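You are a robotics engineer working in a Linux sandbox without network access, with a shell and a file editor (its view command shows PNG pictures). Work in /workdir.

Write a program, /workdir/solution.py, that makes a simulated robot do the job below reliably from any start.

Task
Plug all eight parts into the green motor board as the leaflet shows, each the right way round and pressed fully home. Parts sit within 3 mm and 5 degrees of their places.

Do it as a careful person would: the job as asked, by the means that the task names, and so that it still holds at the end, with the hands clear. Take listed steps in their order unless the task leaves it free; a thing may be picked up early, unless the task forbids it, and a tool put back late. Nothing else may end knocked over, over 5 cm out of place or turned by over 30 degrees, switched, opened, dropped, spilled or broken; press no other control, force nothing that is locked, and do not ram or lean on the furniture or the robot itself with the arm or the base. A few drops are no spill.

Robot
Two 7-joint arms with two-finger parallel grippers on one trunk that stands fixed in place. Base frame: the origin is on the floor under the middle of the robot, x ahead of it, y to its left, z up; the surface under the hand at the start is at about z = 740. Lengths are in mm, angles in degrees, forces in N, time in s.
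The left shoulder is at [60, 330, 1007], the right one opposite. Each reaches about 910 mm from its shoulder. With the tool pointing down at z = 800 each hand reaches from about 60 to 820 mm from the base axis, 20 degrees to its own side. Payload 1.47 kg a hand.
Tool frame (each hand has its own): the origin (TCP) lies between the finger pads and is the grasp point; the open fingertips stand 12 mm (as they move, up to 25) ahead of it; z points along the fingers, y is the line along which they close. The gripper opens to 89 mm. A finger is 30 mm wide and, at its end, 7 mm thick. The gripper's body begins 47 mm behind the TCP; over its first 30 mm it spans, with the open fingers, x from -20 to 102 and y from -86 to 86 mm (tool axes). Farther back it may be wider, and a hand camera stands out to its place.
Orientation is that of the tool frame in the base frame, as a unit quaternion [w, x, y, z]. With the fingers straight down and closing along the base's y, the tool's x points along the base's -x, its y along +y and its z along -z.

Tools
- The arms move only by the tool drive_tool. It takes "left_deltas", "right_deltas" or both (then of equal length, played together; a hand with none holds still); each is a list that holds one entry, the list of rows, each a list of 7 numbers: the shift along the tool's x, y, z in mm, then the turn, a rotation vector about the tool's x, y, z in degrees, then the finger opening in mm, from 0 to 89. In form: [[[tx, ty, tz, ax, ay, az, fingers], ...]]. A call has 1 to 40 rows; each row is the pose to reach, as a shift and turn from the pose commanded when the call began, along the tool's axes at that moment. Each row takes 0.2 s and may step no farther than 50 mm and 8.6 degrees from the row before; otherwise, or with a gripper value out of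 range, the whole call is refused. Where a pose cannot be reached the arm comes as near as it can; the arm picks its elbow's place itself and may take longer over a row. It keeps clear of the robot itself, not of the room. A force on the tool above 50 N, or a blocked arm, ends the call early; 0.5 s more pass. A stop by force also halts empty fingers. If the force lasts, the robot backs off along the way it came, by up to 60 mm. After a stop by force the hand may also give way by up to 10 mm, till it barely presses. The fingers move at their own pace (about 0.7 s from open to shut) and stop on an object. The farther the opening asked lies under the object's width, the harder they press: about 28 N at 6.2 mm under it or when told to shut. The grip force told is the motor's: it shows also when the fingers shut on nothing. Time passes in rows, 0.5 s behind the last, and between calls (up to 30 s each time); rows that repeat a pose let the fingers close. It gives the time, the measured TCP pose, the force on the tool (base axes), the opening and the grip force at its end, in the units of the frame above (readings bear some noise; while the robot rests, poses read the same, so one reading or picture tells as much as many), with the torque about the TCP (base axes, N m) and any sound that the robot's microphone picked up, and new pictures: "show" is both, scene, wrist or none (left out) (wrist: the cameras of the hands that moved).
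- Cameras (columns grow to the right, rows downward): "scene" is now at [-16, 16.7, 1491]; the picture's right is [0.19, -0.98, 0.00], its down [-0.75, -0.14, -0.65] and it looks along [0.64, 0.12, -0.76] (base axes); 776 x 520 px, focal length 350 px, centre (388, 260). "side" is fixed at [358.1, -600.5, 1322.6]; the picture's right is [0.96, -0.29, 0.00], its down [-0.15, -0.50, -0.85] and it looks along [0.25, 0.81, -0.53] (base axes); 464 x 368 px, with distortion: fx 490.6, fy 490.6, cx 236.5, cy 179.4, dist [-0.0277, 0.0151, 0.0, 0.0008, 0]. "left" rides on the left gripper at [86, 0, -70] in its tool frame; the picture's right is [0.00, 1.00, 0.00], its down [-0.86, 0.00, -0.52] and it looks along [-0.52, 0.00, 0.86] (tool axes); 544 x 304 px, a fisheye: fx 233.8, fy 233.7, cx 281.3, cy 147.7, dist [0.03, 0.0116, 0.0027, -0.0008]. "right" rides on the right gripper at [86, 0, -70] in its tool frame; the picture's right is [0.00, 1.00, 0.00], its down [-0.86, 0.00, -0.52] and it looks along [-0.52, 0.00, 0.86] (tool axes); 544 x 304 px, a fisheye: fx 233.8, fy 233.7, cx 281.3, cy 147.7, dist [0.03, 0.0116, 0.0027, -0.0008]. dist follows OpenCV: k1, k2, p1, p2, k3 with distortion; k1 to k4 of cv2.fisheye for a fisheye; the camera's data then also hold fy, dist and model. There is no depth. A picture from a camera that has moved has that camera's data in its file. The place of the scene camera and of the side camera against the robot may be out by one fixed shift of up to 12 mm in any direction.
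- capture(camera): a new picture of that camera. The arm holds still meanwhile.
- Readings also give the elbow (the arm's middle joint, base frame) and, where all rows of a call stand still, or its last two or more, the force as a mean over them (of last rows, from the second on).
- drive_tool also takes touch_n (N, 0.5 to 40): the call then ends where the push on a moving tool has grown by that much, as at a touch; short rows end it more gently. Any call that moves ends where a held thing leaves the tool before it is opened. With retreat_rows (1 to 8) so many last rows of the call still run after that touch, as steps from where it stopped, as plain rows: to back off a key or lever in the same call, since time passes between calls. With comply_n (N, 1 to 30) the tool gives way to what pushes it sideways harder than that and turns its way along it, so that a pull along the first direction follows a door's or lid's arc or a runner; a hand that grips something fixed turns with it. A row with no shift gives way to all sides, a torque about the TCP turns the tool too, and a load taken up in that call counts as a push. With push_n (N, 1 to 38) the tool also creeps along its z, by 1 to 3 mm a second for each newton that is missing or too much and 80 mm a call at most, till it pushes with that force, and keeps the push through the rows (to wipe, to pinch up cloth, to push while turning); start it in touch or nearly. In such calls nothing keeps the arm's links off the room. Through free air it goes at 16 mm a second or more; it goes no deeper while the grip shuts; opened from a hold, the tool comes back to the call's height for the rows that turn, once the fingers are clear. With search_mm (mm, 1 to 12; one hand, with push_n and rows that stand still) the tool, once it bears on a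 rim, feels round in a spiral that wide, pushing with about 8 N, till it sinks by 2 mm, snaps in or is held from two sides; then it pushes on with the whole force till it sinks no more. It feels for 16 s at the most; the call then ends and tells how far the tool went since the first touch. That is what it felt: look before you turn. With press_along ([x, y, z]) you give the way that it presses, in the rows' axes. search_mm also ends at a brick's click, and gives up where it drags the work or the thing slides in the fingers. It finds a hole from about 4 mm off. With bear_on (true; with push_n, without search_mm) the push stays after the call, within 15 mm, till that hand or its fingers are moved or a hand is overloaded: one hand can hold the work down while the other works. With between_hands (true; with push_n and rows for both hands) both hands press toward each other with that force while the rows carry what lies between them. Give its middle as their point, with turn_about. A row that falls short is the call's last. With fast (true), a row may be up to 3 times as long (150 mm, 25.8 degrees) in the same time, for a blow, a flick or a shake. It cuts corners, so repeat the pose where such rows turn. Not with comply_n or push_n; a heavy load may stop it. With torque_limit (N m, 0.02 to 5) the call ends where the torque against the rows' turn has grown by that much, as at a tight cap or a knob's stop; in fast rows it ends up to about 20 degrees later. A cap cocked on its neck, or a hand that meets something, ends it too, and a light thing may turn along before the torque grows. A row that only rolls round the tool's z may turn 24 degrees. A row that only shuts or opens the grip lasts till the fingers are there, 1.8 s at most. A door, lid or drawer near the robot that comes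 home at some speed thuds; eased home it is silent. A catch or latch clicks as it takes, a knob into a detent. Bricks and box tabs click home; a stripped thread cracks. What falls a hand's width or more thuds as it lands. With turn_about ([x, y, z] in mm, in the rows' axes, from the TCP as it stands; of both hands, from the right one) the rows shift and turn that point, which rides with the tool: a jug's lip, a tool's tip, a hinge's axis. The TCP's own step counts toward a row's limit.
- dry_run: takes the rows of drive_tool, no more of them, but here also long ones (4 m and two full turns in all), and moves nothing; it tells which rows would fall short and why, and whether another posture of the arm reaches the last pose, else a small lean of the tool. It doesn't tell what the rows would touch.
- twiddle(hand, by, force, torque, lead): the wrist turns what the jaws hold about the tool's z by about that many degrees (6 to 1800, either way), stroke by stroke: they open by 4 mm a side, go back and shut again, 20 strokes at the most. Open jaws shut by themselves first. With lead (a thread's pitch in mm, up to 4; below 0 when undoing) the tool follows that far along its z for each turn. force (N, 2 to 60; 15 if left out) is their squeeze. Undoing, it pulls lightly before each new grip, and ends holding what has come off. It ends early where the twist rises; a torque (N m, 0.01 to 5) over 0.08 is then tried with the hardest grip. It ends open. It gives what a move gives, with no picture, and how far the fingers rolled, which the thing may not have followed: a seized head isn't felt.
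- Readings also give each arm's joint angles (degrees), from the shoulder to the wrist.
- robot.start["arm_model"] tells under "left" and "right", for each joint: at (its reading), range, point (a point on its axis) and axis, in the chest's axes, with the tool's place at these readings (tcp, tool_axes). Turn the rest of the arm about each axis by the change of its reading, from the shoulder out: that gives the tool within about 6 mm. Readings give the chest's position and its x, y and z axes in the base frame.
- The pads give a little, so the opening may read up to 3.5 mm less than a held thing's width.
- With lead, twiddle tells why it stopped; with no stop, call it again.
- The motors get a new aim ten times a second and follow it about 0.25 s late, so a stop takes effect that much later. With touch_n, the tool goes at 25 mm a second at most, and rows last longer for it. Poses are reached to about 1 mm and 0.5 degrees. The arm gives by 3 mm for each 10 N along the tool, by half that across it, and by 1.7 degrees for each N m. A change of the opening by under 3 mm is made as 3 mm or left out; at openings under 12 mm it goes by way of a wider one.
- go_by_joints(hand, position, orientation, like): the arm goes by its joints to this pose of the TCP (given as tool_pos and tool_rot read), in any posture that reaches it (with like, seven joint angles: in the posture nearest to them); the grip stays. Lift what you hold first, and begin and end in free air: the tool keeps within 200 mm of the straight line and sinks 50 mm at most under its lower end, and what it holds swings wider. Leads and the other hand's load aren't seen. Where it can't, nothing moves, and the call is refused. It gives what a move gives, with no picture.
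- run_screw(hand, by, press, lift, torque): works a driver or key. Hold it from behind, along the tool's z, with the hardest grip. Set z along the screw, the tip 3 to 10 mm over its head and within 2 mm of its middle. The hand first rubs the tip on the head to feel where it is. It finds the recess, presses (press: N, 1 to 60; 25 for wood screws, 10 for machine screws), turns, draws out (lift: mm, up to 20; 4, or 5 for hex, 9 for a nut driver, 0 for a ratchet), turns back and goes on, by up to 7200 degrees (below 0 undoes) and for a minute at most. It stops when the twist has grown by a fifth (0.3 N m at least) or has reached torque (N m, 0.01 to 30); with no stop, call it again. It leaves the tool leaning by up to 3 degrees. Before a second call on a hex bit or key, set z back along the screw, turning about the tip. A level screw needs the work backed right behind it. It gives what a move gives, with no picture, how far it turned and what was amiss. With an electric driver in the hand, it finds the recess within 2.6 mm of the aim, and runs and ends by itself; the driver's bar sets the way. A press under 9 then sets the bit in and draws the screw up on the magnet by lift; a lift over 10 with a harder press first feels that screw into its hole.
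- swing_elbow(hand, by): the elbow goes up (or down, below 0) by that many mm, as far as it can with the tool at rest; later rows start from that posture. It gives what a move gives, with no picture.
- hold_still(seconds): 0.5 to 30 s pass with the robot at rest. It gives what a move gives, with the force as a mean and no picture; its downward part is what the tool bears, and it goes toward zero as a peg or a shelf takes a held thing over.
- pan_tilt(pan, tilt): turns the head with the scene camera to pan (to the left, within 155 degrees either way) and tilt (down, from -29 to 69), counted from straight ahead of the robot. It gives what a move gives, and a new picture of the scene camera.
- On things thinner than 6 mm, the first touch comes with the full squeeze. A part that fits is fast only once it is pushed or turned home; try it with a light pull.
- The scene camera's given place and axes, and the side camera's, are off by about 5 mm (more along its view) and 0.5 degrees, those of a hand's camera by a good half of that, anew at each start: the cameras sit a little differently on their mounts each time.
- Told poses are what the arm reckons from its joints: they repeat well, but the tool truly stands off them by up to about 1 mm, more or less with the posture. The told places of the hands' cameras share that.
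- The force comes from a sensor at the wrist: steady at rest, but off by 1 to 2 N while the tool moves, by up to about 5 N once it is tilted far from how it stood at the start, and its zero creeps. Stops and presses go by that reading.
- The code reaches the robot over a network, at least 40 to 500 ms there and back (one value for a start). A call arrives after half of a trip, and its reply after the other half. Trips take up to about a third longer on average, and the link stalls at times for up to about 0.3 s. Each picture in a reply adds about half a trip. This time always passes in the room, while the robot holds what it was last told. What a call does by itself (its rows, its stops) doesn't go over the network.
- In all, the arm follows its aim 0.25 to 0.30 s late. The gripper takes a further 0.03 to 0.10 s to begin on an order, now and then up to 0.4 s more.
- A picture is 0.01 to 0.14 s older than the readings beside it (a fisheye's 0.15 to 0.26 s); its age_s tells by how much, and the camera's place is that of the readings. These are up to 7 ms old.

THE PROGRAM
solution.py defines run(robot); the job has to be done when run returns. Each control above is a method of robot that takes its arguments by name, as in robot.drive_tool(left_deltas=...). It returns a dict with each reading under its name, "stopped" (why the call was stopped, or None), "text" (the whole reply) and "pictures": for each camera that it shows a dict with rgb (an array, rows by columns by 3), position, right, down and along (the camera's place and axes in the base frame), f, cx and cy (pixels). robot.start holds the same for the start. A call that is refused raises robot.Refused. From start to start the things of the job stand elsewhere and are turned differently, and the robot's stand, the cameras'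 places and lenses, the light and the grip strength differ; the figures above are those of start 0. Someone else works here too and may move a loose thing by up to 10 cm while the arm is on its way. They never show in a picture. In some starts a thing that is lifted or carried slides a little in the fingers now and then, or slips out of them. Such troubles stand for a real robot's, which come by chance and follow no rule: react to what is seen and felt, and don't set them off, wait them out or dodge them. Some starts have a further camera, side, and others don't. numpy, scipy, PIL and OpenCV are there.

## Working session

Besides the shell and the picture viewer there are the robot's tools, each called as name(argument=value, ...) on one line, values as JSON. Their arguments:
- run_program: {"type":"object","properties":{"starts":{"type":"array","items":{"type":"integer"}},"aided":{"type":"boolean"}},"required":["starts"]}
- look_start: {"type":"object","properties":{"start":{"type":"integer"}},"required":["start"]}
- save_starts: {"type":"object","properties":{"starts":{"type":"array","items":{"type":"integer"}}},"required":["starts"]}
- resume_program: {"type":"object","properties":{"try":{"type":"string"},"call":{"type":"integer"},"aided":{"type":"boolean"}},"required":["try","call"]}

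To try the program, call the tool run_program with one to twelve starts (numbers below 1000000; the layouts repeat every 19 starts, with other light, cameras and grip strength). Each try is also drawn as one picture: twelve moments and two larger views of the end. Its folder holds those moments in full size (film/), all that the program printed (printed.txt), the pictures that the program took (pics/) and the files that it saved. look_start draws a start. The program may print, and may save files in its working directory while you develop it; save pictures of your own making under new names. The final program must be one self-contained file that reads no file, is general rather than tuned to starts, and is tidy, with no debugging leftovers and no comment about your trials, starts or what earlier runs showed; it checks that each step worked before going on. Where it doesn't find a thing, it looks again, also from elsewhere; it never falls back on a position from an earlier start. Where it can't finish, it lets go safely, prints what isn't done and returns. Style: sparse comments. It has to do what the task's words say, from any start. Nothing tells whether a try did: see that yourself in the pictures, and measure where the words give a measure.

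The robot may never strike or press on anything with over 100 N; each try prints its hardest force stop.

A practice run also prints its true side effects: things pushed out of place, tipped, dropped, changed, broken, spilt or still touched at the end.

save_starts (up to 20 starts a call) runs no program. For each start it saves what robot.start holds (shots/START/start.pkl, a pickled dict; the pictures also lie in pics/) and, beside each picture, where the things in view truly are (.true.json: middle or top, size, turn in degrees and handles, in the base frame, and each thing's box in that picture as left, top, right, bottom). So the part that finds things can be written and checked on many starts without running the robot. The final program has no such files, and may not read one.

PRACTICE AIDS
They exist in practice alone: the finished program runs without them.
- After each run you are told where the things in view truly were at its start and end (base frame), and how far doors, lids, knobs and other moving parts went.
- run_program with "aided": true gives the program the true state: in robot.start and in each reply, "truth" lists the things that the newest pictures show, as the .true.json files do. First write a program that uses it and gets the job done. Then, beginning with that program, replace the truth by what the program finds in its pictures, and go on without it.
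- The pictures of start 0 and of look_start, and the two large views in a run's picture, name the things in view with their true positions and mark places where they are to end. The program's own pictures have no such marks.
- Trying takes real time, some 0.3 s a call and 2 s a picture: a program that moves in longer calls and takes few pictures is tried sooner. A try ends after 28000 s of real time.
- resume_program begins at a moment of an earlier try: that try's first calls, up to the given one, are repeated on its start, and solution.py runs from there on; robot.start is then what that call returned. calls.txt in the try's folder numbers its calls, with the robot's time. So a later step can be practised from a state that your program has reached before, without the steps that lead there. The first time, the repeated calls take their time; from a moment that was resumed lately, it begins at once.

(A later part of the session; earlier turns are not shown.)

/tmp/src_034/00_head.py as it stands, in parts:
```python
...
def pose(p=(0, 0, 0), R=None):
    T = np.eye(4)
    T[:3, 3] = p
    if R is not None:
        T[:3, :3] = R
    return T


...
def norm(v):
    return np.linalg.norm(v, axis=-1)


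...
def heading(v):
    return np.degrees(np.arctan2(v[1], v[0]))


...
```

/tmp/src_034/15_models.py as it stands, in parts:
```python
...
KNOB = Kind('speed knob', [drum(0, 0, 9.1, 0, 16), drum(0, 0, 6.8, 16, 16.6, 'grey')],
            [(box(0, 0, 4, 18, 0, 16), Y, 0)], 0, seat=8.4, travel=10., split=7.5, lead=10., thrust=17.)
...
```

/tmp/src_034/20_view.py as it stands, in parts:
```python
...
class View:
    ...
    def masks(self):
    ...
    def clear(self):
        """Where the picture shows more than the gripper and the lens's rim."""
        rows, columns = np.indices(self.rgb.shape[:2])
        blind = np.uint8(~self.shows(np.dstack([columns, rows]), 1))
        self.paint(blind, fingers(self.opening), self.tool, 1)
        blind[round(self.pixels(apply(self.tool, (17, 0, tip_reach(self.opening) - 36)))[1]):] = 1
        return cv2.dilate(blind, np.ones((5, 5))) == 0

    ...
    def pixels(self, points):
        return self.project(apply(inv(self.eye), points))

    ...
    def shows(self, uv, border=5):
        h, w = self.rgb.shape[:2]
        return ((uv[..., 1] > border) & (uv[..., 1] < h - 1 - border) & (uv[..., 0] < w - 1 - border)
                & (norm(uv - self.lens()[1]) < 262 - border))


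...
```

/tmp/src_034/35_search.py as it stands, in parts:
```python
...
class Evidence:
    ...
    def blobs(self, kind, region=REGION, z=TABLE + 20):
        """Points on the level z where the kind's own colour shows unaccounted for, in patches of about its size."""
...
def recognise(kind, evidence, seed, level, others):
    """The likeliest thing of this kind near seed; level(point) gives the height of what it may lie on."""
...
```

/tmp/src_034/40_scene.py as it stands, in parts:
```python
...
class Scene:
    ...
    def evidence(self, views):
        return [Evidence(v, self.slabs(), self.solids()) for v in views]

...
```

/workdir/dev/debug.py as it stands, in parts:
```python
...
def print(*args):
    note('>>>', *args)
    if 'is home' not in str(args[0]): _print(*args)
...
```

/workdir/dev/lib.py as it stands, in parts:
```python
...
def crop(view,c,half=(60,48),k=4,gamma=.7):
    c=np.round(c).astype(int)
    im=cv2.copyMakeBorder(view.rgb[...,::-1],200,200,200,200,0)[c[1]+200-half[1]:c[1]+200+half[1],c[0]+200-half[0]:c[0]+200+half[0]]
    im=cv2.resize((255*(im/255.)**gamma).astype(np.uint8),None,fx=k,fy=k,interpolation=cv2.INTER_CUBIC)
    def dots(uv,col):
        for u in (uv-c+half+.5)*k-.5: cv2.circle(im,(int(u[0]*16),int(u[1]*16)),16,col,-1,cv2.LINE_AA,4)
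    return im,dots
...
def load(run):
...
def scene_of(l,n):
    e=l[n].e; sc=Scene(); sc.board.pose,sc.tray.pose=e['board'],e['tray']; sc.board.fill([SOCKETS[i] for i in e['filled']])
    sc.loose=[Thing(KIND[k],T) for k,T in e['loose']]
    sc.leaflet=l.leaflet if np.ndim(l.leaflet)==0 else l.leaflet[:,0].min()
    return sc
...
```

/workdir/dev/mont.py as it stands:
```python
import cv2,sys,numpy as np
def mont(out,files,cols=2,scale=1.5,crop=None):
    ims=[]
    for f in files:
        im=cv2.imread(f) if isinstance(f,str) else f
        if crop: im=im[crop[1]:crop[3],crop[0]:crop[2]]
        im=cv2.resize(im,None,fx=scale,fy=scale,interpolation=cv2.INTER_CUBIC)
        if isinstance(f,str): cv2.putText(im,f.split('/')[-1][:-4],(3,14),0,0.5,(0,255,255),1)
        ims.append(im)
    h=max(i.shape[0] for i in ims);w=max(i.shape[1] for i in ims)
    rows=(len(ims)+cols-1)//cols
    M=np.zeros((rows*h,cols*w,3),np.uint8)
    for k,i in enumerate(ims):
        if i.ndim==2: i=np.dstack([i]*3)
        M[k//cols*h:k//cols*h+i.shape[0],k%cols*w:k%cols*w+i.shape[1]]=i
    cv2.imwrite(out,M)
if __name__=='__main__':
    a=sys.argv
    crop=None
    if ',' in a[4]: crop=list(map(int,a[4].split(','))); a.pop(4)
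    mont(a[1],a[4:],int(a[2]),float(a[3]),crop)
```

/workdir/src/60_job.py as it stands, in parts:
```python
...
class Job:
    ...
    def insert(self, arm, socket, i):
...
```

run_program(starts=[100,101,102,103,104,105,106,107,108,109,110,111], aided=false)

```text
start 100: the program ran to its end; ended at 1207 s after 617 calls; force stops 0; side effects: none; picture: runs/036_start100/film.png
truly, at the start (base frame, mm): motor board middle [677.0, 104.0, 759.0], turned -145.0 degrees; processor module middle [609.0, -77.0, 762.0], turned -73.0 degrees; motor driver middle [703.0, -75.0, 763.0], turned -90.0 degrees; motor driver middle [703.0, -130.0, 763.0], turned -90.0 degrees; motor driver middle [703.0, -185.0, 763.0], turned -90.0 degrees; relay middle [650.0, -75.0, 767.0], turned -90.0 degrees; fuse middle [632.0, -150.0, 754.0], turned -119.0 degrees; terminal plug middle [650.0, -185.0, 762.0], turned -90.0 degrees; speed knob middle [605.0, -182.0, 760.0], turned 88.0 degrees; module board middle [645.0, -130.0, 749.0], turned -90.0 degrees
truly, at the end (base frame, mm): motor board middle [677.0, 104.0, 759.0], turned -145.0 degrees; processor module middle [701.0, 150.0, 770.0], turned -145.0 degrees; motor driver middle [738.0, 117.0, 771.0], turned -145.0 degrees; motor driver middle [669.0, 69.0, 771.0], turned -145.0 degrees; motor driver middle [704.0, 93.0, 771.0], turned -145.0 degrees; relay middle [628.0, 100.0, 775.0], turned -145.0 degrees; fuse middle [603.0, 82.0, 770.0], turned 35.0 degrees; terminal plug middle [636.0, 46.0, 771.0], turned -145.0 degrees; speed knob middle [658.0, 120.0, 775.0], turned 112.0 degrees
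seat processor module False 26
seat relay False 25
seat speed knob False 16
All eight parts are home.
filled 8 calls 617 pics 109 cpu 165

start 101: the program ran to its end; ended at 1018 s after 534 calls; force stops 1, the hardest at 52 N; side effects: none; picture: runs/036_start101/film.png
truly, at the start (base frame, mm): motor board middle [561.0, 269.0, 759.0], turned 75.0 degrees; processor module middle [535.0, 5.0, 762.0], turned -87.0 degrees; motor driver middle [641.0, 23.0, 763.0], turned -87.0 degrees; motor driver middle [643.0, -32.0, 763.0], turned -87.0 degrees; motor driver middle [646.0, -87.0, 763.0], turned -87.0 degrees; relay middle [603.0, -33.0, 767.0], turned -100.0 degrees; fuse middle [569.0, 9.0, 754.0], turned 3.0 degrees; terminal plug middle [593.0, -89.0, 762.0], turned -87.0 degrees; speed knob middle [560.0, -61.0, 760.0], turned -175.0 degrees; module board middle [585.0, -35.0, 749.0], turned -87.0 degrees
truly, at the end (base frame, mm): motor board middle [561.0, 269.0, 759.0], turned 76.0 degrees; processor module middle [572.0, 218.0, 770.0], turned 76.0 degrees; motor driver middle [532.0, 260.0, 771.0], turned 76.0 degrees; motor driver middle [522.0, 219.0, 771.0], turned 76.0 degrees; motor driver middle [543.0, 300.0, 771.0], turned 76.0 degrees; relay middle [594.0, 304.0, 775.0], turned -104.0 degrees; fuse middle [602.0, 334.0, 770.0], turned -104.0 degrees; terminal plug middle [553.0, 339.0, 771.0], turned -104.0 degrees; speed knob middle [585.0, 269.0, 775.0], turned -83.0 degrees
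seat processor module False 24
seat relay False 24
seat speed knob False 18
All eight parts are home.
filled 8 calls 534 pics 100 cpu 150

start 102: the program ran to its end; ended at 1027 s after 571 calls; force stops 0; side effects: none; picture: runs/036_start102/film.png
truly, at the start (base frame, mm): motor board middle [537.0, 288.0, 759.0], turned -141.0 degrees; processor module middle [547.0, 63.0, 762.0], turned -90.0 degrees; motor driver middle [653.0, 75.0, 763.0], turned -90.0 degrees; motor driver middle [653.0, 20.0, 763.0], turned -90.0 degrees; motor driver middle [653.0, -35.0, 763.0], turned -90.0 degrees; relay middle [601.0, 63.0, 761.0], turned -134.0 degrees; fuse middle [638.0, 39.0, 754.0], turned -92.0 degrees; terminal plug middle [600.0, -35.0, 762.0], turned -90.0 degrees; speed knob middle [555.0, -38.0, 760.0], turned 51.0 degrees; module board middle [595.0, 20.0, 749.0], turned -90.0 degrees
truly, at the end (base frame, mm): motor board middle [537.0, 289.0, 759.0], turned -141.0 degrees; processor module middle [557.0, 337.0, 770.0], turned -141.0 degrees; motor driver middle [597.0, 306.0, 771.0], turned -141.0 degrees; motor driver middle [565.0, 280.0, 771.0], turned -141.0 degrees; motor driver middle [532.0, 253.0, 771.0], turned -141.0 degrees; relay middle [489.0, 281.0, 775.0], turned -141.0 degrees; fuse middle [465.0, 261.0, 770.0], turned 39.0 degrees; terminal plug middle [502.0, 227.0, 771.0], turned 39.0 degrees; speed knob middle [517.0, 303.0, 775.0], turned 108.0 degrees
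seat relay False 25
Trying again: the relay does not go into its socket.
seat relay False 25
All eight parts are home.
filled 8 calls 571 pics 108 cpu 138

start 103: the program ran to its end; ended at 1197 s after 541 calls; force stops 2, the hardest at 52 N; side effects: none; picture: runs/036_start103/film.png
truly, at the start (base frame, mm): motor board middle [598.0, 236.0, 759.0], turned -33.0 degrees; processor module middle [547.0, 13.0, 762.0], turned -90.0 degrees; motor driver middle [653.0, 25.0, 763.0], turned -90.0 degrees; motor driver middle [653.0, -30.0, 763.0], turned -90.0 degrees; motor driver middle [653.0, -85.0, 763.0], turned -90.0 degrees; relay middle [600.0, 25.0, 767.0], turned -90.0 degrees; fuse middle [600.0, -30.0, 762.0], turned -90.0 degrees; terminal plug middle [601.0, -63.0, 759.0], turned -61.0 degrees; speed knob middle [551.0, -54.0, 760.0], turned -175.0 degrees; module board middle [595.0, -30.0, 749.0], turned -90.0 degrees
truly, at the end (base frame, mm): motor board middle [598.0, 235.0, 759.0], turned -33.0 degrees; processor module middle [546.0, 241.0, 770.0], turned -33.0 degrees; motor driver middle [598.0, 265.0, 771.0], turned -33.0 degrees; motor driver middle [563.0, 288.0, 771.0], turned -33.0 degrees; motor driver middle [633.0, 242.0, 771.0], turned -33.0 degrees; relay middle [620.0, 193.0, 775.0], turned -33.0 degrees; fuse middle [646.0, 175.0, 770.0], turned -33.0 degrees; terminal plug middle [667.0, 220.0, 771.0], turned 147.0 degrees; speed knob middle [590.0, 212.0, 775.0], turned -158.0 degrees
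seat processor module False 25
seat relay False 25
seat terminal plug False 25
All eight parts are home.
filled 8 calls 541 pics 100 cpu 149

start 104: the program ran to its end; ended at 1093 s after 533 calls; force stops 0; side effects: none; picture: runs/036_start104/film.png
truly, at the start (base frame, mm): motor board middle [536.0, 130.0, 759.0], turned 22.0 degrees; processor module middle [547.0, -37.0, 762.0], turned -90.0 degrees; motor driver middle [653.0, -25.0, 763.0], turned -90.0 degrees; motor driver middle [653.0, -80.0, 763.0], turned -90.0 degrees; motor driver middle [552.0, -88.0, 763.0], turned -86.0 degrees; relay middle [600.0, -25.0, 767.0], turned -90.0 degrees; fuse middle [600.0, -80.0, 762.0], turned -90.0 degrees; terminal plug middle [600.0, -135.0, 762.0], turned -90.0 degrees; speed knob middle [547.0, -122.0, 760.0], turned -90.0 degrees; module board middle [595.0, -80.0, 749.0], turned -90.0 degrees
truly, at the end (base frame, mm): motor board middle [536.0, 130.0, 759.0], turned 22.0 degrees; processor module middle [502.0, 90.0, 770.0], turned 22.0 degrees; motor driver middle [512.0, 147.0, 771.0], turned 22.0 degrees; motor driver middle [551.0, 163.0, 771.0], turned 22.0 degrees; motor driver middle [473.0, 132.0, 771.0], turned 22.0 degrees; relay middle [584.0, 123.0, 775.0], turned 22.0 degrees; fuse middle [613.0, 135.0, 770.0], turned 22.0 degrees; terminal plug middle [588.0, 178.0, 771.0], turned -159.0 degrees; speed knob middle [551.0, 110.0, 775.0], turned -74.0 degrees
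seat processor module False 24
seat relay False 24
seat speed knob False 16
All eight parts are home.
filled 8 calls 533 pics 91 cpu 134

start 105: the program ran to its end; ended at 1545 s after 818 calls; force stops 0; side effects: none; picture: runs/036_start105/film.png
truly, at the start (base frame, mm): motor board middle [722.0, 234.0, 759.0], turned 15.0 degrees; processor module middle [647.0, 13.0, 762.0], turned -90.0 degrees; motor driver middle [645.0, -80.0, 763.0], turned -63.0 degrees; motor driver middle [753.0, -30.0, 763.0], turned -90.0 degrees; motor driver middle [753.0, -85.0, 763.0], turned -90.0 degrees; relay middle [700.0, 25.0, 767.0], turned -90.0 degrees; fuse middle [718.0, -49.0, 754.0], turned -68.0 degrees; terminal plug middle [700.0, -85.0, 762.0], turned -90.0 degrees; speed knob middle [657.0, -35.0, 760.0], turned 173.0 degrees; module board middle [695.0, -30.0, 749.0], turned -90.0 degrees
truly, at the end (base frame, mm): motor board middle [721.0, 236.0, 759.0], turned 13.0 degrees; processor module middle [681.0, 202.0, 770.0], turned 13.0 degrees; motor driver middle [740.0, 266.0, 771.0], turned 13.0 degrees; motor driver middle [699.0, 257.0, 771.0], turned 13.0 degrees; motor driver middle [658.0, 247.0, 771.0], turned 13.0 degrees; relay middle [767.0, 222.0, 775.0], turned -166.0 degrees; fuse middle [797.0, 230.0, 770.0], turned -167.0 degrees; terminal plug middle [779.0, 276.0, 771.0], turned -166.0 degrees; speed knob middle [732.0, 214.0, 775.0], turned -164.0 degrees
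seat processor module False 24
seat processor module False 26
Trying again: the processor module does not go into its socket.
seat processor module False 26
Trying again: the motor driver slipped out.
seat motor driver False 26
press motor driver False 3.40 2.43 4
seat relay False 26
seat speed knob False 16
All eight parts are home.
filled 8 calls 818 pics 156 cpu 217

start 106: the program ran to its end; ended at 1332 s after 670 calls; force stops 0; side effects: none; picture: runs/036_start106/film.png
truly, at the start (base frame, mm): motor board middle [654.0, 178.0, 759.0], turned -114.0 degrees; processor module middle [647.0, -87.0, 762.0], turned -90.0 degrees; motor driver middle [753.0, -75.0, 763.0], turned -90.0 degrees; motor driver middle [753.0, -130.0, 763.0], turned -90.0 degrees; motor driver middle [753.0, -185.0, 763.0], turned -90.0 degrees; relay middle [711.0, -84.0, 761.0], turned 104.0 degrees; fuse middle [700.0, -130.0, 762.0], turned -90.0 degrees; terminal plug middle [700.0, -185.0, 762.0], turned -90.0 degrees; speed knob middle [663.0, -136.0, 760.0], turned 83.0 degrees; module board middle [695.0, -130.0, 749.0], turned -90.0 degrees
truly, at the end (base frame, mm): motor board middle [654.0, 178.0, 759.0], turned -114.0 degrees; processor module middle [651.0, 231.0, 770.0], turned -114.0 degrees; motor driver middle [666.0, 145.0, 771.0], turned -114.0 degrees; motor driver middle [683.0, 183.0, 771.0], turned -114.0 degrees; motor driver middle [700.0, 221.0, 771.0], turned -114.0 degrees; relay middle [615.0, 150.0, 775.0], turned 66.0 degrees; fuse middle [602.0, 122.0, 770.0], turned -113.0 degrees; terminal plug middle [650.0, 108.0, 771.0], turned -113.0 degrees; speed knob middle [629.0, 183.0, 775.0], turned -163.0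 degrees
seat processor module False 25
Trying again: the relay slipped out.
seat relay False 25
seat speed knob False 16
All eight parts are home.
filled 8 calls 670 pics 119 cpu 177

start 107: the program ran to its end; ended at 2480 s after 1025 calls; force stops 1, the hardest at 50 N; side effects: none; picture: runs/036_start107/film.png
truly, at the start (base frame, mm): motor board middle [636.0, 172.0, 759.0], turned 100.0 degrees; processor module middle [544.0, -42.0, 762.0], turned -87.0 degrees; motor driver middle [650.0, -37.0, 763.0], turned -176.0 degrees; motor driver middle [652.0, -78.0, 763.0], turned -87.0 degrees; motor driver middle [655.0, -133.0, 763.0], turned -87.0 degrees; relay middle [596.0, -26.0, 767.0], turned -87.0 degrees; fuse middle [604.0, -108.0, 754.0], turned -49.0 degrees; terminal plug middle [602.0, -136.0, 762.0], turned -87.0 degrees; speed knob middle [554.0, -111.0, 760.0], turned 174.0 degrees; module board middle [594.0, -82.0, 749.0], turned -87.0 degrees
truly, at the end (base frame, mm): motor board middle [636.0, 172.0, 759.0], turned 100.0 degrees; processor module middle [668.0, 130.0, 770.0], turned 100.0 degrees; motor driver middle [621.0, 110.0, 771.0], turned 100.0 degrees; motor driver middle [614.0, 152.0, 771.0], turned 100.0 degrees; motor driver middle [607.0, 193.0, 771.0], turned 100.0 degrees; relay middle [653.0, 217.0, 775.0], turned 100.0 degrees; fuse middle [647.0, 248.0, 770.0], turned 99.0 degrees; terminal plug middle [600.0, 233.0, 771.0], turned -80.0 degrees; speed knob middle [531.0, -33.0, 760.0], turned 175.0 degrees
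seat relay False 25
press relay False None -4.87 0
Trying again: the relay slipped out.
seat relay False 26
Trying again: no speed knob was found.
Trying again: no speed knob was found.
Trying again: no speed knob was found.
Trying again: no speed knob was found.
Trying again: no speed knob was found.
Trying again: no speed knob was found.
Trying again: no speed knob was found.
Trying again: no speed knob was found.
Trying again: no speed knob was found.
Trying again: no speed knob was found.
Trying again: no speed knob was found.
Trying again: no speed knob was found.
Trying again: no speed knob was found.
Trying again: no speed knob was found.
Stopped: the speed knob could not be plugged in.
Not plugged in: speed knob.
filled 7 calls 1025 pics 254 cpu 463

start 108: the program ran to its end; ended at 1638 s after 810 calls; force stops 1, the hardest at 50 N; side effects: none; picture: runs/036_start108/film.png
truly, at the start (base frame, mm): motor board middle [603.0, 148.0, 759.0], turned -19.0 degrees; processor module middle [549.0, -25.0, 762.0], turned 41.0 degrees; motor driver middle [653.0, -27.0, 763.0], turned -95.0 degrees; motor driver middle [648.0, -82.0, 763.0], turned -95.0 degrees; motor driver middle [643.0, -137.0, 763.0], turned -95.0 degrees; relay middle [600.0, -23.0, 767.0], turned -95.0 degrees; fuse middle [567.0, -75.0, 754.0], turned 19.0 degrees; terminal plug middle [590.0, -132.0, 762.0], turned -95.0 degrees; speed knob middle [539.0, -115.0, 760.0], turned -95.0 degrees; module board middle [590.0, -77.0, 749.0], turned -95.0 degrees
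truly, at the end (base frame, mm): motor board middle [597.0, 151.0, 759.0], turned -20.0 degrees; processor module middle [545.0, 144.0, 770.0], turned -20.0 degrees; motor driver middle [591.0, 180.0, 771.0], turned -20.0 degrees; motor driver middle [551.0, 194.0, 771.0], turned -20.0 degrees; motor driver middle [630.0, 166.0, 771.0], turned -20.0 degrees; relay middle [629.0, 115.0, 775.0], turned 160.0 degrees; fuse middle [658.0, 104.0, 770.0], turned 161.0 degrees; terminal plug middle [668.0, 152.0, 771.0], turned -20.0 degrees; speed knob middle [595.0, 126.0, 775.0], turned -81.0 degrees
seat relay False 24
Trying again: the relay does not go into its socket.
seat relay False 25
Trying again: the relay does not go into its socket.
seat relay False 25
Looking for the board again.
Trying again: the fuse does not go into its socket.
seat speed knob False 17
All eight parts are home.
filled 8 calls 810 pics 156 cpu 201

start 109: the program ran to its end; ended at 1011 s after 553 calls; force stops 1, the hardest at 50 N; side effects: none; picture: runs/036_start109/film.png
truly, at the start (base frame, mm): motor board middle [613.0, 69.0, 759.0], turned 115.0 degrees; processor module middle [541.0, -142.0, 762.0], turned -89.0 degrees; motor driver middle [647.0, -129.0, 763.0], turned -89.0 degrees; motor driver middle [648.0, -184.0, 763.0], turned -89.0 degrees; motor driver middle [648.0, -239.0, 763.0], turned -89.0 degrees; relay middle [594.0, -129.0, 767.0], turned -89.0 degrees; fuse middle [586.0, -166.0, 754.0], turned 164.0 degrees; terminal plug middle [595.0, -239.0, 762.0], turned -89.0 degrees; speed knob middle [542.0, -227.0, 760.0], turned -89.0 degrees; module board middle [590.0, -184.0, 749.0], turned -89.0 degrees; controller leaflet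 middle [854.0, 55.0, 873.0], turned -94.0 degrees
truly, at the end (base frame, mm): motor board middle [613.0, 69.0, 759.0], turned 115.0 degrees; processor module middle [654.0, 38.0, 770.0], turned 115.0 degrees; motor driver middle [579.0, 82.0, 771.0], turned 115.0 degrees; motor driver middle [615.0, 6.0, 771.0], turned 115.0 degrees; motor driver middle [597.0, 44.0, 771.0], turned 115.0 degrees; relay middle [616.0, 118.0, 775.0], turned -65.0 degrees; fuse middle [603.0, 146.0, 770.0], turned 115.0 degrees; terminal plug middle [562.0, 118.0, 771.0], turned -65.0 degrees; speed knob middle [632.0, 85.0, 775.0], turned 1.0 degrees; module board middle [590.0, -183.0, 749.0], turned -90.0 degrees
seat motor driver False 25
seat motor driver False 25
seat relay False 25
seat speed knob False 16
All eight parts are home.
filled 8 calls 553 pics 97 cpu 140

start 110: the program ran to its end; ended at 1123 s after 580 calls; force stops 0; side effects: none; picture: runs/036_start110/film.png
truly, at the start (base frame, mm): motor board middle [554.0, 210.0, 759.0], turned 101.0 degrees; processor module middle [537.0, -40.0, 762.0], turned -87.0 degrees; motor driver middle [643.0, -22.0, 763.0], turned -87.0 degrees; motor driver middle [645.0, -77.0, 763.0], turned -87.0 degrees; motor driver middle [648.0, -132.0, 763.0], turned -87.0 degrees; relay middle [604.0, -20.0, 761.0], turned 86.0 degrees; fuse middle [593.0, -79.0, 762.0], turned -87.0 degrees; terminal plug middle [572.0, -115.0, 759.0], turned -173.0 degrees; speed knob middle [542.0, -124.0, 760.0], turned -87.0 degrees; controller leaflet middle [850.0, 228.0, 873.0], turned -81.0 degrees; module board middle [588.0, -80.0, 749.0], turned -87.0 degrees
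truly, at the end (base frame, mm): motor board middle [618.0, 226.0, 759.0], turned 100.0 degrees; processor module middle [650.0, 184.0, 770.0], turned 100.0 degrees; motor driver middle [596.0, 206.0, 771.0], turned 100.0 degrees; motor driver middle [603.0, 164.0, 771.0], turned 100.0 degrees; motor driver middle [589.0, 247.0, 771.0], turned 100.0 degrees; relay middle [635.0, 271.0, 775.0], turned 100.0 degrees; fuse middle [629.0, 302.0, 770.0], turned -81.0 degrees; terminal plug middle [582.0, 287.0, 771.0], turned 100.0 degrees; speed knob middle [641.0, 236.0, 775.0], turned -97.0 degrees
Looking for the board again.
All eight parts are home.
filled 8 calls 580 pics 106 cpu 147

start 111: the program ran to its end; ended at 1368 s after 643 calls; force stops 0; side effects: none; picture: runs/036_start111/film.png
truly, at the start (base frame, mm): motor board middle [634.0, 175.0, 759.0], turned -26.0 degrees; processor module middle [547.0, -37.0, 762.0], turned -90.0 degrees; motor driver middle [653.0, -25.0, 763.0], turned -90.0 degrees; motor driver middle [653.0, -80.0, 763.0], turned -90.0 degrees; motor driver middle [653.0, -135.0, 763.0], turned -90.0 degrees; relay middle [600.0, -25.0, 767.0], turned -90.0 degrees; fuse middle [629.0, -82.0, 754.0], turned 0.0 degrees; terminal plug middle [584.0, -135.0, 759.0], turned -11.0 degrees; speed knob middle [543.0, -94.0, 760.0], turned -136.0 degrees; module board middle [595.0, -80.0, 749.0], turned -90.0 degrees
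truly, at the end (base frame, mm): motor board middle [634.0, 175.0, 759.0], turned -26.0 degrees; processor module middle [582.0, 174.0, 770.0], turned -26.0 degrees; motor driver middle [631.0, 205.0, 771.0], turned -26.0 degrees; motor driver middle [593.0, 223.0, 771.0], turned -26.0 degrees; motor driver middle [669.0, 186.0, 771.0], turned -26.0 degrees; relay middle [662.0, 135.0, 775.0], turned -26.0 degrees; fuse middle [690.0, 122.0, 770.0], turned -26.0 degrees; terminal plug middle [705.0, 169.0, 771.0], turned 154.0 degrees; speed knob middle [629.0, 151.0, 775.0], turned -133.0 degrees
seat processor module False 26
Trying again: the relay slipped out.
seat speed knob False 17
All eight parts are home.
filled 8 calls 643 pics 116 cpu 160
```

```bash
cd /workdir; export OMP_NUM_THREADS=1 OPENBLAS_NUM_THREADS=1; grep -v bear runs/036_start107/notes.txt | grep -n -E "examine|>>>" | sed -n 1,60p | cut -c1-150; sed -n 60,160p src/35_search.py; cat dev/show.py
```

```text
5: 28  10 examine left processor module ([543.7 -37.1 763.3] 0.13 0.84)
18: 86  17 >>> 1: the processor module is home.
20: 96  21 examine right motor driver ([650.9 -78.2 766.1] 0.17 0.68)
24:102  24 examine right motor driver ([649.7 -36.  765.8] 0.11 0.75)
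37:169  31 >>> 2: the motor driver is home.
41:177  34 examine left motor driver ([651.  -79.  765.6] 0.04 0.70)
54:238  41 >>> 3: the motor driver is home.
56:244  44 examine left motor driver ([ 654.1 -134.   765.6] 0.14 0.68)
71:313  52 >>> 4: the motor driver is home.
73:319  55 examine left relay ([596.3 -26.7 769.6] 0.79 1.12)
87:360  66 examine left relay ([631.9 211.8 768.9] 103.00 1.21)
98:385  72 >>> Trying again: the relay slipped out.
99:397  75 examine left relay None
100:405  79 examine left relay ([485.4  42.  748.8] 90.46 1.22)
103:413  82 examine right relay ([484.9  42.3 748.8] 90.84 1.29)
124:483  95 >>> 5: the relay is home.
127:491  98 examine right fuse ([ 602.3 -105.1  753.9] 88.33 0.80)
134:514 103 examine left fuse ([ 418.9 -110.9  742.3] 88.20 0.62)
137:522 106 examine right fuse ([ 418.3 -110.2  742.2] 88.40 0.70)
155:596 118 >>> 6: the fuse is home.
157:602 121 examine left terminal plug ([ 602.3 -135.9  765.4] 0.14 0.73)
170:653 128 >>> 7: the terminal plug is home.
172:677 137 >>> Trying again: no speed knob was found.
175:704 146 >>> Trying again: no speed knob was found.
176:728 155 >>> Trying again: no speed knob was found.
179:755 164 >>> Trying again: no speed knob was found.
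181:781 173 >>> Trying again: no speed knob was found.
184:808 182 >>> Trying again: no speed knob was found.
186:834 191 >>> Trying again: no speed knob was found.
189:861 200 >>> Trying again: no speed knob was found.
191:887 209 >>> Trying again: no speed knob was found.
194:915 218 >>> Trying again: no speed knob was found.
195:941 227 >>> Trying again: no speed knob was found.
198:968 236 >>> Trying again: no speed knob was found.
200:994 245 >>> Trying again: no speed knob was found.
203:1021 254 >>> Trying again: no speed knob was found.
204:1023 254 >>> Stopped: the speed knob could not be plugged in.
206:1025 254 >>> Not plugged in: speed knob.
        self.account(solids)

    def expect(self, labels):
        for name, i in self.ink.items():
            self.known |= (cv2.dilate(np.uint8(labels == i), np.ones((3, 3))) > 0) & self.view.masks[name]
        self.layers = {}

    def account(self, solids):
        labels = np.zeros(self.known.shape, np.uint8)
        for prisms, T in sorted(solids, key=lambda s: s[1][2, 3]):
            self.view.paint(labels, [p for p in prisms if not p.thin], T, self.ink)
        self.expect(labels)

    def gains(self, kind):
        if kind not in self.layers:
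            masks, clear = self.view.masks, self.view.clear
            layers = [np.where(masks[kind.colours[0]], .6, .9 * masks[c] - .3) if c == 'pin' else
                      1.3 * masks[c] - .3 - self.known for c in kind.colours]
            layers = np.float32(np.dstack(layers + [0 * clear] * (4 - len(layers))) * clear[..., None])
            self.layers[kind] = cv2.copyMakeBorder(layers, *[self.PAD] * 4, cv2.BORDER_CONSTANT)
        return self.layers[kind]

    def match(self, kind, T, reach=0):
        """Gain and area (in mm2) of a thing at T, shifted in the picture by reach at most, and its bearing."""
        view, middle = self.view, apply(T, kind.middle)
        uv, scale = view.pixels(middle), norm(middle - view.eye[:3, 3]) / view.data['f']
        half, reach = int(kind.radius / scale * 1.3) + 2, int(reach / scale)
        if not view.shows(uv, -10) or half + reach > self.PAD - 12:
            return 0., 0., view.rays(uv)
        corner = np.int32(uv) - half
        drawn = np.zeros((2 * half, 2 * half, 4), np.float32)
        view.paint(drawn, kind.prisms, T, dict(zip(kind.colours, np.eye(4).tolist())), corner)
        (a, b), (c, d) = corner + self.PAD - reach, corner + self.PAD + 2 * half + reach
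        window = self.gains(kind)[b:d, a:c]
        if reach:
            _, gain, _, at = cv2.minMaxLoc(cv2.matchTemplate(window, drawn, cv2.TM_CCORR))
            return gain * scale ** 2, 0., view.rays(uv + at - reach)
        return np.vdot(window, drawn) * scale ** 2, drawn[window != 0].sum() * scale ** 2, view.rays(uv)

    def blobs(self, kind, region=REGION, z=TABLE + 20):
        """Points on the level z where the kind's own colour shows unaccounted for, in patches of about its size."""
        view = self.view
        points = view.on_level(z)
        mask = view.masks[kind.colours[0]] & ~self.known & view.clear
        mask = np.float32(cv2.morphologyEx(np.uint8(mask), cv2.MORPH_OPEN, np.ones((2, 2))))
        size = kind.radius * .45 * view.data['f'] / (view.eye[2, 3] - z) / 1.2
        weight = cv2.GaussianBlur(mask, (0, 0), size) - cv2.GaussianBlur(mask, (0, 0), 4 * size)
        weight[region.outside(points) > 0] = 0
        found = []
        while len(found) < 12 and weight.max() > .07:
            at = np.unravel_index(weight.argmax(), weight.shape)
            found.append(points[at])
            weight[norm(points - points[at]) < kind.radius * 1.5 + 4] = 0
        return found


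def likeness(kind, evidence, T):
    """The summed gain, and its share of the most that it could be."""
    gain, area = np.sum([e.match(kind, T)[:2] for e in evidence], 0)
    return gain, gain / max(area, 60)


def recognise(kind, evidence, seed, level, others):
    """The likeliest thing of this kind near seed; level(point) gives the height of what it may lie on."""
    def refined(T, tilt):
        fit = fit_part(kind, [e.view for e in evidence], T, (4, 4, 4, tilt, tilt, 10), others, spans=(6, 4, 3, 2, 1.5))
        gain, share = likeness(kind, evidence, fit.pose)
        thing = Thing(kind, fit.pose, share * (.5 + fit.support))
        likely = np.interp(thing.lowest - level(thing.middle), (-7, -3, 3, 7), (.5, 1, 1, .9))
        even = np.ptp([level(p) for p in apply(fit.pose, kind.prisms[0].corners[::1 + 4 * (kind is KNOB)])]) < 1
        return gain * (.5 + fit.support) * likely * (1.2 if tilt < 1 and even else 1), thing

    tried = []
    for rest in kind.rests:
        guesses = []
        for yaw in range(0, (1, 360, 180)[kind.order] if abs(rest[2, 2]) > .99 else 360, 15):
            T = shift(*seed[:2], level(seed)) @ turn(Z, yaw) @ rest
            A, b, total = np.diag([1e-3, 1e-3, .02]), np.zeros(3), 0
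            for e in evidence:
                gain, _, ray = e.match(kind, T, max(9, kind.radius / 2))
                across = (np.eye(3) - np.outer(ray, ray)) * (gain > 0)
                A, b, total = A + across, b + across @ (e.view.eye[:3, 3] - apply(T, kind.middle)), total + gain
            T = pose(np.linalg.solve(A, b)) @ T
            guesses.append((total + likeness(kind, evidence, T)[0], T))
        peaks = [g for i, g in enumerate(guesses) if g[0] >= max(guesses[i - 1][0], guesses[(i + 1) % len(guesses)][0])]
        tried += sorted(peaks, key=first, reverse=True)[:3]
    results = [refined(T, tilt) for total, T in sorted(tried, key=first, reverse=True)[:8] if total > 100
               for tilt in (.1, 10)]
    if results and len(evidence) > 1:
        best = max(results, key=first)[1]
        results += [refined(best.pose @ pose(kind.middle) @ turn(axis, degrees) @ pose(-kind.middle), tilt)
                    for axis in (X, Y, Z) for degrees in (-90, -9, 9, 90, 180)
                    for tilt in (10, .1)[:1 + (abs(degrees) > 45)]]
    return max(results, key=first, default=(0, None))[1]
from lib import *
ims=[]
for a in sys.argv[1:]:
    run,n,name=a.split(','); n=int(n); kind=[k for k in KINDS if name in k.name][0]
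    l=load(run); vs=[l[k] for k in (n-2,n-1,n) if not l[k].far and l[k].side==l[n].side]; sc=scene_of(l,n)
    A=np.zeros((3,3)); b=np.zeros(3)
    for v in vs:
        P=np.eye(3)-np.outer(v.eye[:3,2],v.eye[:3,2]); A+=P; b+=P@v.eye[:3,3]
    pt=np.linalg.solve(A,b)
    t=min([t for v in vs for t in v.truth if t['name']==kind.name],key=lambda t:norm(t['centre']-pt)); print(t,pt)
    sc.loose=[t for t in sc.loose if norm((t.middle-pt)[:2])>70]
    print('seeds',[b.round() for e in sc.evidence(vs) for b in e.blobs(kind) if norm(b-pt)<70])
    sc.update(vs,pt,kind); th=sc.closest(kind,np.array(t["centre"]),99); print(th and (th.middle,th.trust,angle(th.pose[:3,2],Z)))
    row=[]
    for v in (vs*2)[:3]:
        c=v.pixels(np.array(t['centre'])); im,dots=crop(v,c,(50,50),2); row.append(im)
        if th: dots(v.pixels(apply(th.pose,edge_marks(kind.shape,v,th.pose,1.5)[0])),(0,0,255))
        keep=v.rgb; m=np.zeros_like(keep)
        for k,col in (('black',(0,0,90)),('grey',(150,150,150)),('purple',(160,0,200)),('yellow',(255,255,0)),('foam',(255,150,150)),('blue',(0,80,255)),('orange',(255,120,0)),('red',(255,0,0)),('green',(0,255,0)),('board',(0,110,0)),('pin',(255,255,200))): m[v.masks[k]]=col
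        v.rgb=m; row.append(crop(v,c,(50,50),2)[0]); v.rgb=keep
    ims.append(np.hstack(row))
cv2.imwrite('v/a.png',np.vstack(ims))
```

```bash
cd /workdir; cat src/20_view.py src/30_track.py
```

```text
# ---------------------------------------------------------------- pictures

CAMERA = pose((86, 0, -70), [[0, -.8562, -.5166], [1, 0, 0], [0, -.5166, .8562]])


class Camera:
    """A hand camera's correction: mount shift and turn, focal scale (%), centre shift."""
    USUAL = np.array([0, 0, 0, 0, -.1, 0, .2, -.7, -.2])
    SPREAD = np.array([4, 4, 6, .1, .1, .15, .05, .2, .2])

    def __init__(self, error=USUAL):
        self.white = np.array([1.02, 1.03, .95])
        self.correct(error)

    def correct(self, error):
        self.error, self.mount = error, CAMERA @ step(error[:6])


# hue range, then saturation range, with the table's colour taken as grey
COLOURS = {'red': (-7, 10, .52, 1), 'orange': (11, 32, .47, 1), 'yellow': (36, 62, .5, 1),
           'green': (95, 140, .28, .64), 'board': (131, 165, .28, 1), 'blue': (205, 242, .22, 1),
           'purple': (250, 328, .1, 1), 'foam': (-26, 20, .24, .54), 'wood': (15, 50, .24, .7),
           'grey': (0, 360, 0, .2)}


class View:
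    """A hand camera's picture, with the tool's pose and opening when it was taken."""

    def __init__(self, picture, tool, opening, camera):
        self.data, self.tool, self.opening, self.camera = picture, tool, opening, camera
        self.rgb = np.ascontiguousarray(picture['rgb'])
        self.soft = cv2.GaussianBlur(self.rgb.astype(np.float32), (0, 0), .6)
        self.far = self.eye[2, 3] > TABLE + 215

    @property
    def eye(self):
        return self.tool @ self.camera.mount

    def masks(self):
        hue, sat, value = cv2.split(cv2.cvtColor((self.soft / self.camera.white).astype(np.float32), cv2.COLOR_RGB2HSV))
        value /= np.median(value[(sat < .15) & (value > 50)])
        masks = {name: ((hue - a) % 360 <= b - a) & (sat >= s0) & (sat <= s1) & (value > .2)
                 for name, (a, b, s0, s1) in COLOURS.items()}
        masks['black'] = (value < .62) & (sat < .35) & ~masks['board'] & ~masks['green'] | (value < .22)
        masks['board'] &= (hue > 135) | (value < .6)
        masks['grey'] &= (value > .3) & ~masks['purple']
        masks['foam'] &= ((value > .4) | (sat > .35)) & ~masks['orange']
        masks['black'] &= ~masks['foam'] & ~(masks['purple'] & (sat > .2))
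        detail = norm(self.soft - cv2.GaussianBlur(self.soft, (0, 0), 1.6)) / norm(self.soft + 20)
        gold = self.soft[..., 1] / self.camera.white[1] > 1.08 * self.soft[..., 2] / self.camera.white[2]
        bodies = cv2.morphologyEx(np.uint8(masks['orange'] | masks['green']), cv2.MORPH_OPEN, np.ones((7, 7)))
        halo = cv2.dilate(bodies, np.ones((3, 3))) > 0
        masks['pin'] = gold & (cv2.blur(detail, (3, 3)) > .015) & (hue < 65) & ~halo
        return masks

    def clear(self):
        """Where the picture shows more than the gripper and the lens's rim."""
        rows, columns = np.indices(self.rgb.shape[:2])
        blind = np.uint8(~self.shows(np.dstack([columns, rows]), 1))
        self.paint(blind, fingers(self.opening), self.tool, 1)
        blind[round(self.pixels(apply(self.tool, (17, 0, tip_reach(self.opening) - 36)))[1]):] = 1
        return cv2.dilate(blind, np.ones((5, 5))) == 0

    def bearings(self):
        return self.rays(np.dstack(np.indices(self.rgb.shape[:2])[::-1]))

    def on_level(self, z):
        """Where each pixel's ray meets that level."""
        eye = self.eye[:3, 3]
        return eye + self.bearings * ((z - eye[2]) / np.minimum(self.bearings[..., 2:], -1e-3))

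    def paint(self, canvas, prisms, T, ink, corner=(0, 0)):
        """Draws the prisms from far to near; ink may be a dict by colour."""
        back = inv(self.eye) @ T
        eye = inv(back)[:3, 3]
        for p in sorted(prisms, key=lambda p: -abs((p.z0 + p.z1) / 2 - eye[2])):
            uv = self.project(apply(back, p.corners)) - corner
            cv2.fillConvexPoly(canvas, cv2.convexHull(np.int32(uv * 16 + .5)),
                               ink[p.colour] if isinstance(ink, dict) else ink, cv2.LINE_8, 4)

    def lens(self, error=None):
        e, d = self.camera.error if error is None else error, self.data
        return np.array([d['f'], d['fy']]) * (1 + e[6] / 100), np.array([d['cx'], d['cy']]) + e[7:9]

    def bend(self, t):
        k, s = self.data['dist'], t * t
        return t * (1 + s * (k[0] + s * (k[1] + s * (k[2] + s * k[3]))))

    def project(self, p, error=None):
        """Pixels of points given in the camera's frame."""
        f, centre = self.lens(error)
        r = np.hypot(p[..., 0], p[..., 1]) + 1e-9
        return centre + f * p[..., :2] * (self.bend(np.arctan2(r, p[..., 2])) / r)[..., None]

    def pixels(self, points):
        return self.project(apply(inv(self.eye), points))

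    def rays(self, pixels):
        f, centre = self.lens()
        m = (np.asarray(pixels, float) - centre) / f
        t = r = norm(m)
        for _ in range(6):
            t = t - (self.bend(t) - r) / 1.1
        d = np.concatenate([unit(m) * np.sin(t)[..., None], np.cos(t)[..., None]], -1)
        return d @ self.eye[:3, :3].T

    def shows(self, uv, border=5):
        h, w = self.rgb.shape[:2]
        return ((uv[..., 1] > border) & (uv[..., 1] < h - 1 - border) & (uv[..., 0] < w - 1 - border)
                & (norm(uv - self.lens()[1]) < 262 - border))


def sample(image, uv, how=cv2.INTER_LINEAR):
    uv = uv.astype(np.float32)
    return cv2.remap(image, uv[..., 0], uv[..., 1], how, borderMode=cv2.BORDER_REPLICATE)


def find_marks(view, T, at, along, span, lines=False):
    """Searches across modelled edges (or bright lines) of a thing at T in the camera's frame.

    Gives the points found, their pixels, the normals there and their contrast.
    """
    uv = view.project(apply(T, at))
    tangent = unit(view.project(apply(T, at + .2 * along)) - uv)
    normal = np.c_[-tangent[:, 1], tangent[:, 0]]
    if not len(at):
        return at, uv, normal, np.zeros(0)
    reach = 7 if lines else 2
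    s = np.arange(-round(span * 3) - reach - 1, round(span * 3) + reach + 2) / 3
    grid = uv[:, None] + normal[:, None] * s[:, None]
    profile = sum(sample(view.soft, grid + tangent[:, None] * k, cv2.INTER_CUBIC) for k in (-1, 0, 1)) / 3
    before, here, after = profile[:, :-2 * reach], profile[:, reach:-reach], profile[:, 2 * reach:]
    if lines:
        response = (here - (before + after) / 2)[..., ::2].mean(2)
        strength = np.minimum(here - before, here - after)[..., ::2].mean(2)
        strength = np.where(strength > .55 * response, strength, 0)
    else:
        response = strength = norm(after - before)
    s = s[reach + 1:-reach - 1]
    left, mid, right = response[:, :-2], response[:, 1:-1], response[:, 2:]
    peaks = np.where((mid >= left) & (mid > right), strength[:, 1:-1], 0)
    j = (np.maximum(peaks, 0) ** .5 * np.exp(-(s / span) ** 2)).argmax(1)
    i = np.arange(len(j))
    offset = s[j] + np.clip((left - right)[i, j] / np.minimum((left - 2 * mid + right)[i, j], -1e-6), -1, 1) / 6
    return at, uv + normal * offset[:, None], normal, peaks[i, j] * view.shows(uv)


def settle(x, spread, misses, scale, start=None, noise=.3):
    """One robust Gauss-Newton step; x is held toward start by spread."""
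    r = misses(x)
    J = np.stack([(misses(x + 1e-3 * e) - r) * 1e3 for e in np.eye(len(x))], 1)
    prior, pull = np.diag(np.asarray(spread, float) ** -2), x - (0 if start is None else start)
    d = np.zeros(len(x))
    for _ in range(6):
        w = 1 / (1 + ((r + J @ d) / scale) ** 2) ** 2 / noise ** 2
        H = J.T @ (J * w[:, None]) + prior
        d = -np.linalg.solve(H, J.T @ (w * r) + prior @ pull)
    return x + d


def miss(view, T, marks, error=None):
    at, uv, normal = marks[:3]
    return ((view.project(apply(T, at), error) - uv) * normal).sum(1)


def strong(marks, least):
    return tuple(m[marks[3] > least] for m in marks)



# ---------------------------------------------------------------- fitting models to pictures

LINE_AT, LINE_ALONG = printed_lines()


def edge_marks(shape, view, T, span, others=(), margin=.6):
    i, width = shape.outline(apply(inv(T), view.eye[:3, 3]))
    i = i[width * view.data['f'] > 3.5]
    i = i[in_sight(view, apply(T, shape.at[i]), others, margin)]
    return find_marks(view, inv(view.eye) @ T, shape.at[i], shape.along[i], span)


def line_marks(view, T, span, others):
    i = in_sight(view, apply(T, LINE_AT), others)
    return find_marks(view, inv(view.eye) @ T, LINE_AT[i], LINE_ALONG[i], span, lines=True)


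class Fit:
    """A pose refined on marks(view, pose, span); it may move by spread in the given frame."""

    def __init__(self, marks, views, T, frame, spread, spans, least=8):
        x, rest = np.zeros(6), inv(frame) @ T
        eyes = [inv(v.eye) @ frame for v in views]

        def misses(x):
            moved = step(x) @ rest
            return np.concatenate([miss(v, e @ moved, m) for v, e, m in zip(views, eyes, good)])

        for span in spans:
            found = [marks(v, frame @ step(x) @ rest, span) for v in views]
            good = [strong(m, least) for m in found]
            x = settle(x, spread, misses, span * .6)
        self.pose, self.moved = frame @ step(x) @ rest, x
        self.count, self.sought = int((np.abs(misses(x)) < .8).sum()), sum(len(m[0]) for m in found)
        self.support = self.count / max(1, self.sought)


def fit_part(kind, views, T, spread, others=(), axes=None, spans=(5, 3, 2, 1.5), margin=.6):
    return Fit(lambda v, T, span: edge_marks(kind.shape, v, T, span, others, margin),
               views, T, pose(apply(T, kind.middle), axes), spread, spans)
```

```bash
cd /workdir; export OMP_NUM_THREADS=1 OPENBLAS_NUM_THREADS=1; cat > dev/t.py <<'E'
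import sys,time; sys.path.insert(0,'/workdir/dev')
from lib import *
l=load('036_start107'); P=np.array([531,-33,760.]); ims=[]
for n in list(range(129,138))+[119,120,121]:
    v=l[n]; sc=scene_of(l,n); ev=sc.evidence([v])
    uv=v.pixels(P)
    seeds=ev[0].blobs(KNOB)
    print(n,v.side,v.tool[:3,3].round(),uv.round(),v.shows(uv),v.clear[int(uv[1]),int(uv[0])] if v.shows(uv) else None,len(seeds),[ (i,s.round()) for i,s in enumerate(seeds) if norm(s-P)<30], sc.tray.pose[:3,3],heading(sc.tray.pose[:,0]))
    for s in seeds:
        if norm(s-P)<30:
            t=recognise(KNOB,ev,s,sc.level,()); print('   ',t and (t.middle,t.trust))
    im,_=crop(v,uv if v.shows(uv) else (50,50),(50,50),2); keep=v.rgb; m=np.zeros_like(keep)
    for k,col in (('grey',(150,150,150)),('black',(0,0,190)),('foam',(255,150,150)),('wood',(200,150,0))): m[v.masks[k]]=col
    m[ev[0].known&v.masks['black']]=(0,255,0)
    v.rgb=m; ims.append(np.vstack([im,crop(v,uv if v.shows(uv) else (50,50),(50,50),2)[0]])); v.rgb=keep
cv2.imwrite('v/a.png',np.vstack([np.hstack(ims[:6]),np.hstack(ims[6:])]))
E
python3 dev/t.py
```

```text
129 right [561. -71. 953.] [281. 184.] True True 12 [] [594.18 -80.83 752.56] -86.79359804678326
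130 right [ 680. -132.  955.] [339. 251.] True True 12 [(2, array([531., -35., 760.]))] [593.53 -80.82 751.18] -86.54864572822387
    (array([531.74, -34.3 , 762.65]), np.float64(0.5103409246964888))
131 left [620.  60. 952.] [267. 235.] True True 12 [(8, array([533., -33., 760.]))] [593.68 -80.12 751.87] -86.44137582042595
    (array([530.41, -33.92, 761.44]), np.float64(0.06224899598393574))
132 right [ 421. -181.  954.] [161. 192.] True True 12 [(2, array([526., -37., 760.]))] [594.29 -83.83 751.64] -86.77885273087409
    (array([531.36, -31.25, 756.1 ]), np.float64(0.32767546971638994))
133 left [442.  60. 954.] [375. 149.] True True 12 [] [594.29 -83.83 751.64] -86.77885273087409
134 left [540. 191. 954.] [336. 272.] True False 12 [] [594.29 -83.83 751.64] -86.77885273087409
135 left [242.   0. 954.] [369. -40.] False None 12 [] [594.29 -83.83 751.64] -86.77885273087409
136 left [600. 331. 954.] [278. 333.] False None 12 [] [594.29 -83.83 751.64] -86.77885273087409
137 left [420. 331. 954.] [369. 317.] False None 12 [] [594.29 -83.83 751.64] -86.77885273087409
119 left [ 594. -142.  820.] [117. 144.] True True 7 [(0, array([530., -35., 760.])), (1, array([511., -23., 760.]))] [593.46 -81.11 752.04] -86.71374777394335
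    (array([529.75, -33.33, 758.84]), np.float64(0.3898435160227613))
    (array([529.07, -33.09, 758.72]), np.float64(0.40281434469729294))
120 left [ 580. -117.  814.] [243. 283.] True False 6 [] [593.46 -81.11 752.04] -86.71374777394335
121 left [ 607. -127.  819.] [404. 204.] True True 2 [(0, array([531., -36., 760.])), (1, array([525., -14., 760.]))] [593.46 -81.11 752.04] -86.71374777394335
    (array([531.33, -33.55, 760.48]), np.float64(0.4057948557535807))
    (array([531.44, -33.81, 760.71]), np.float64(0.40030780583899156))
```

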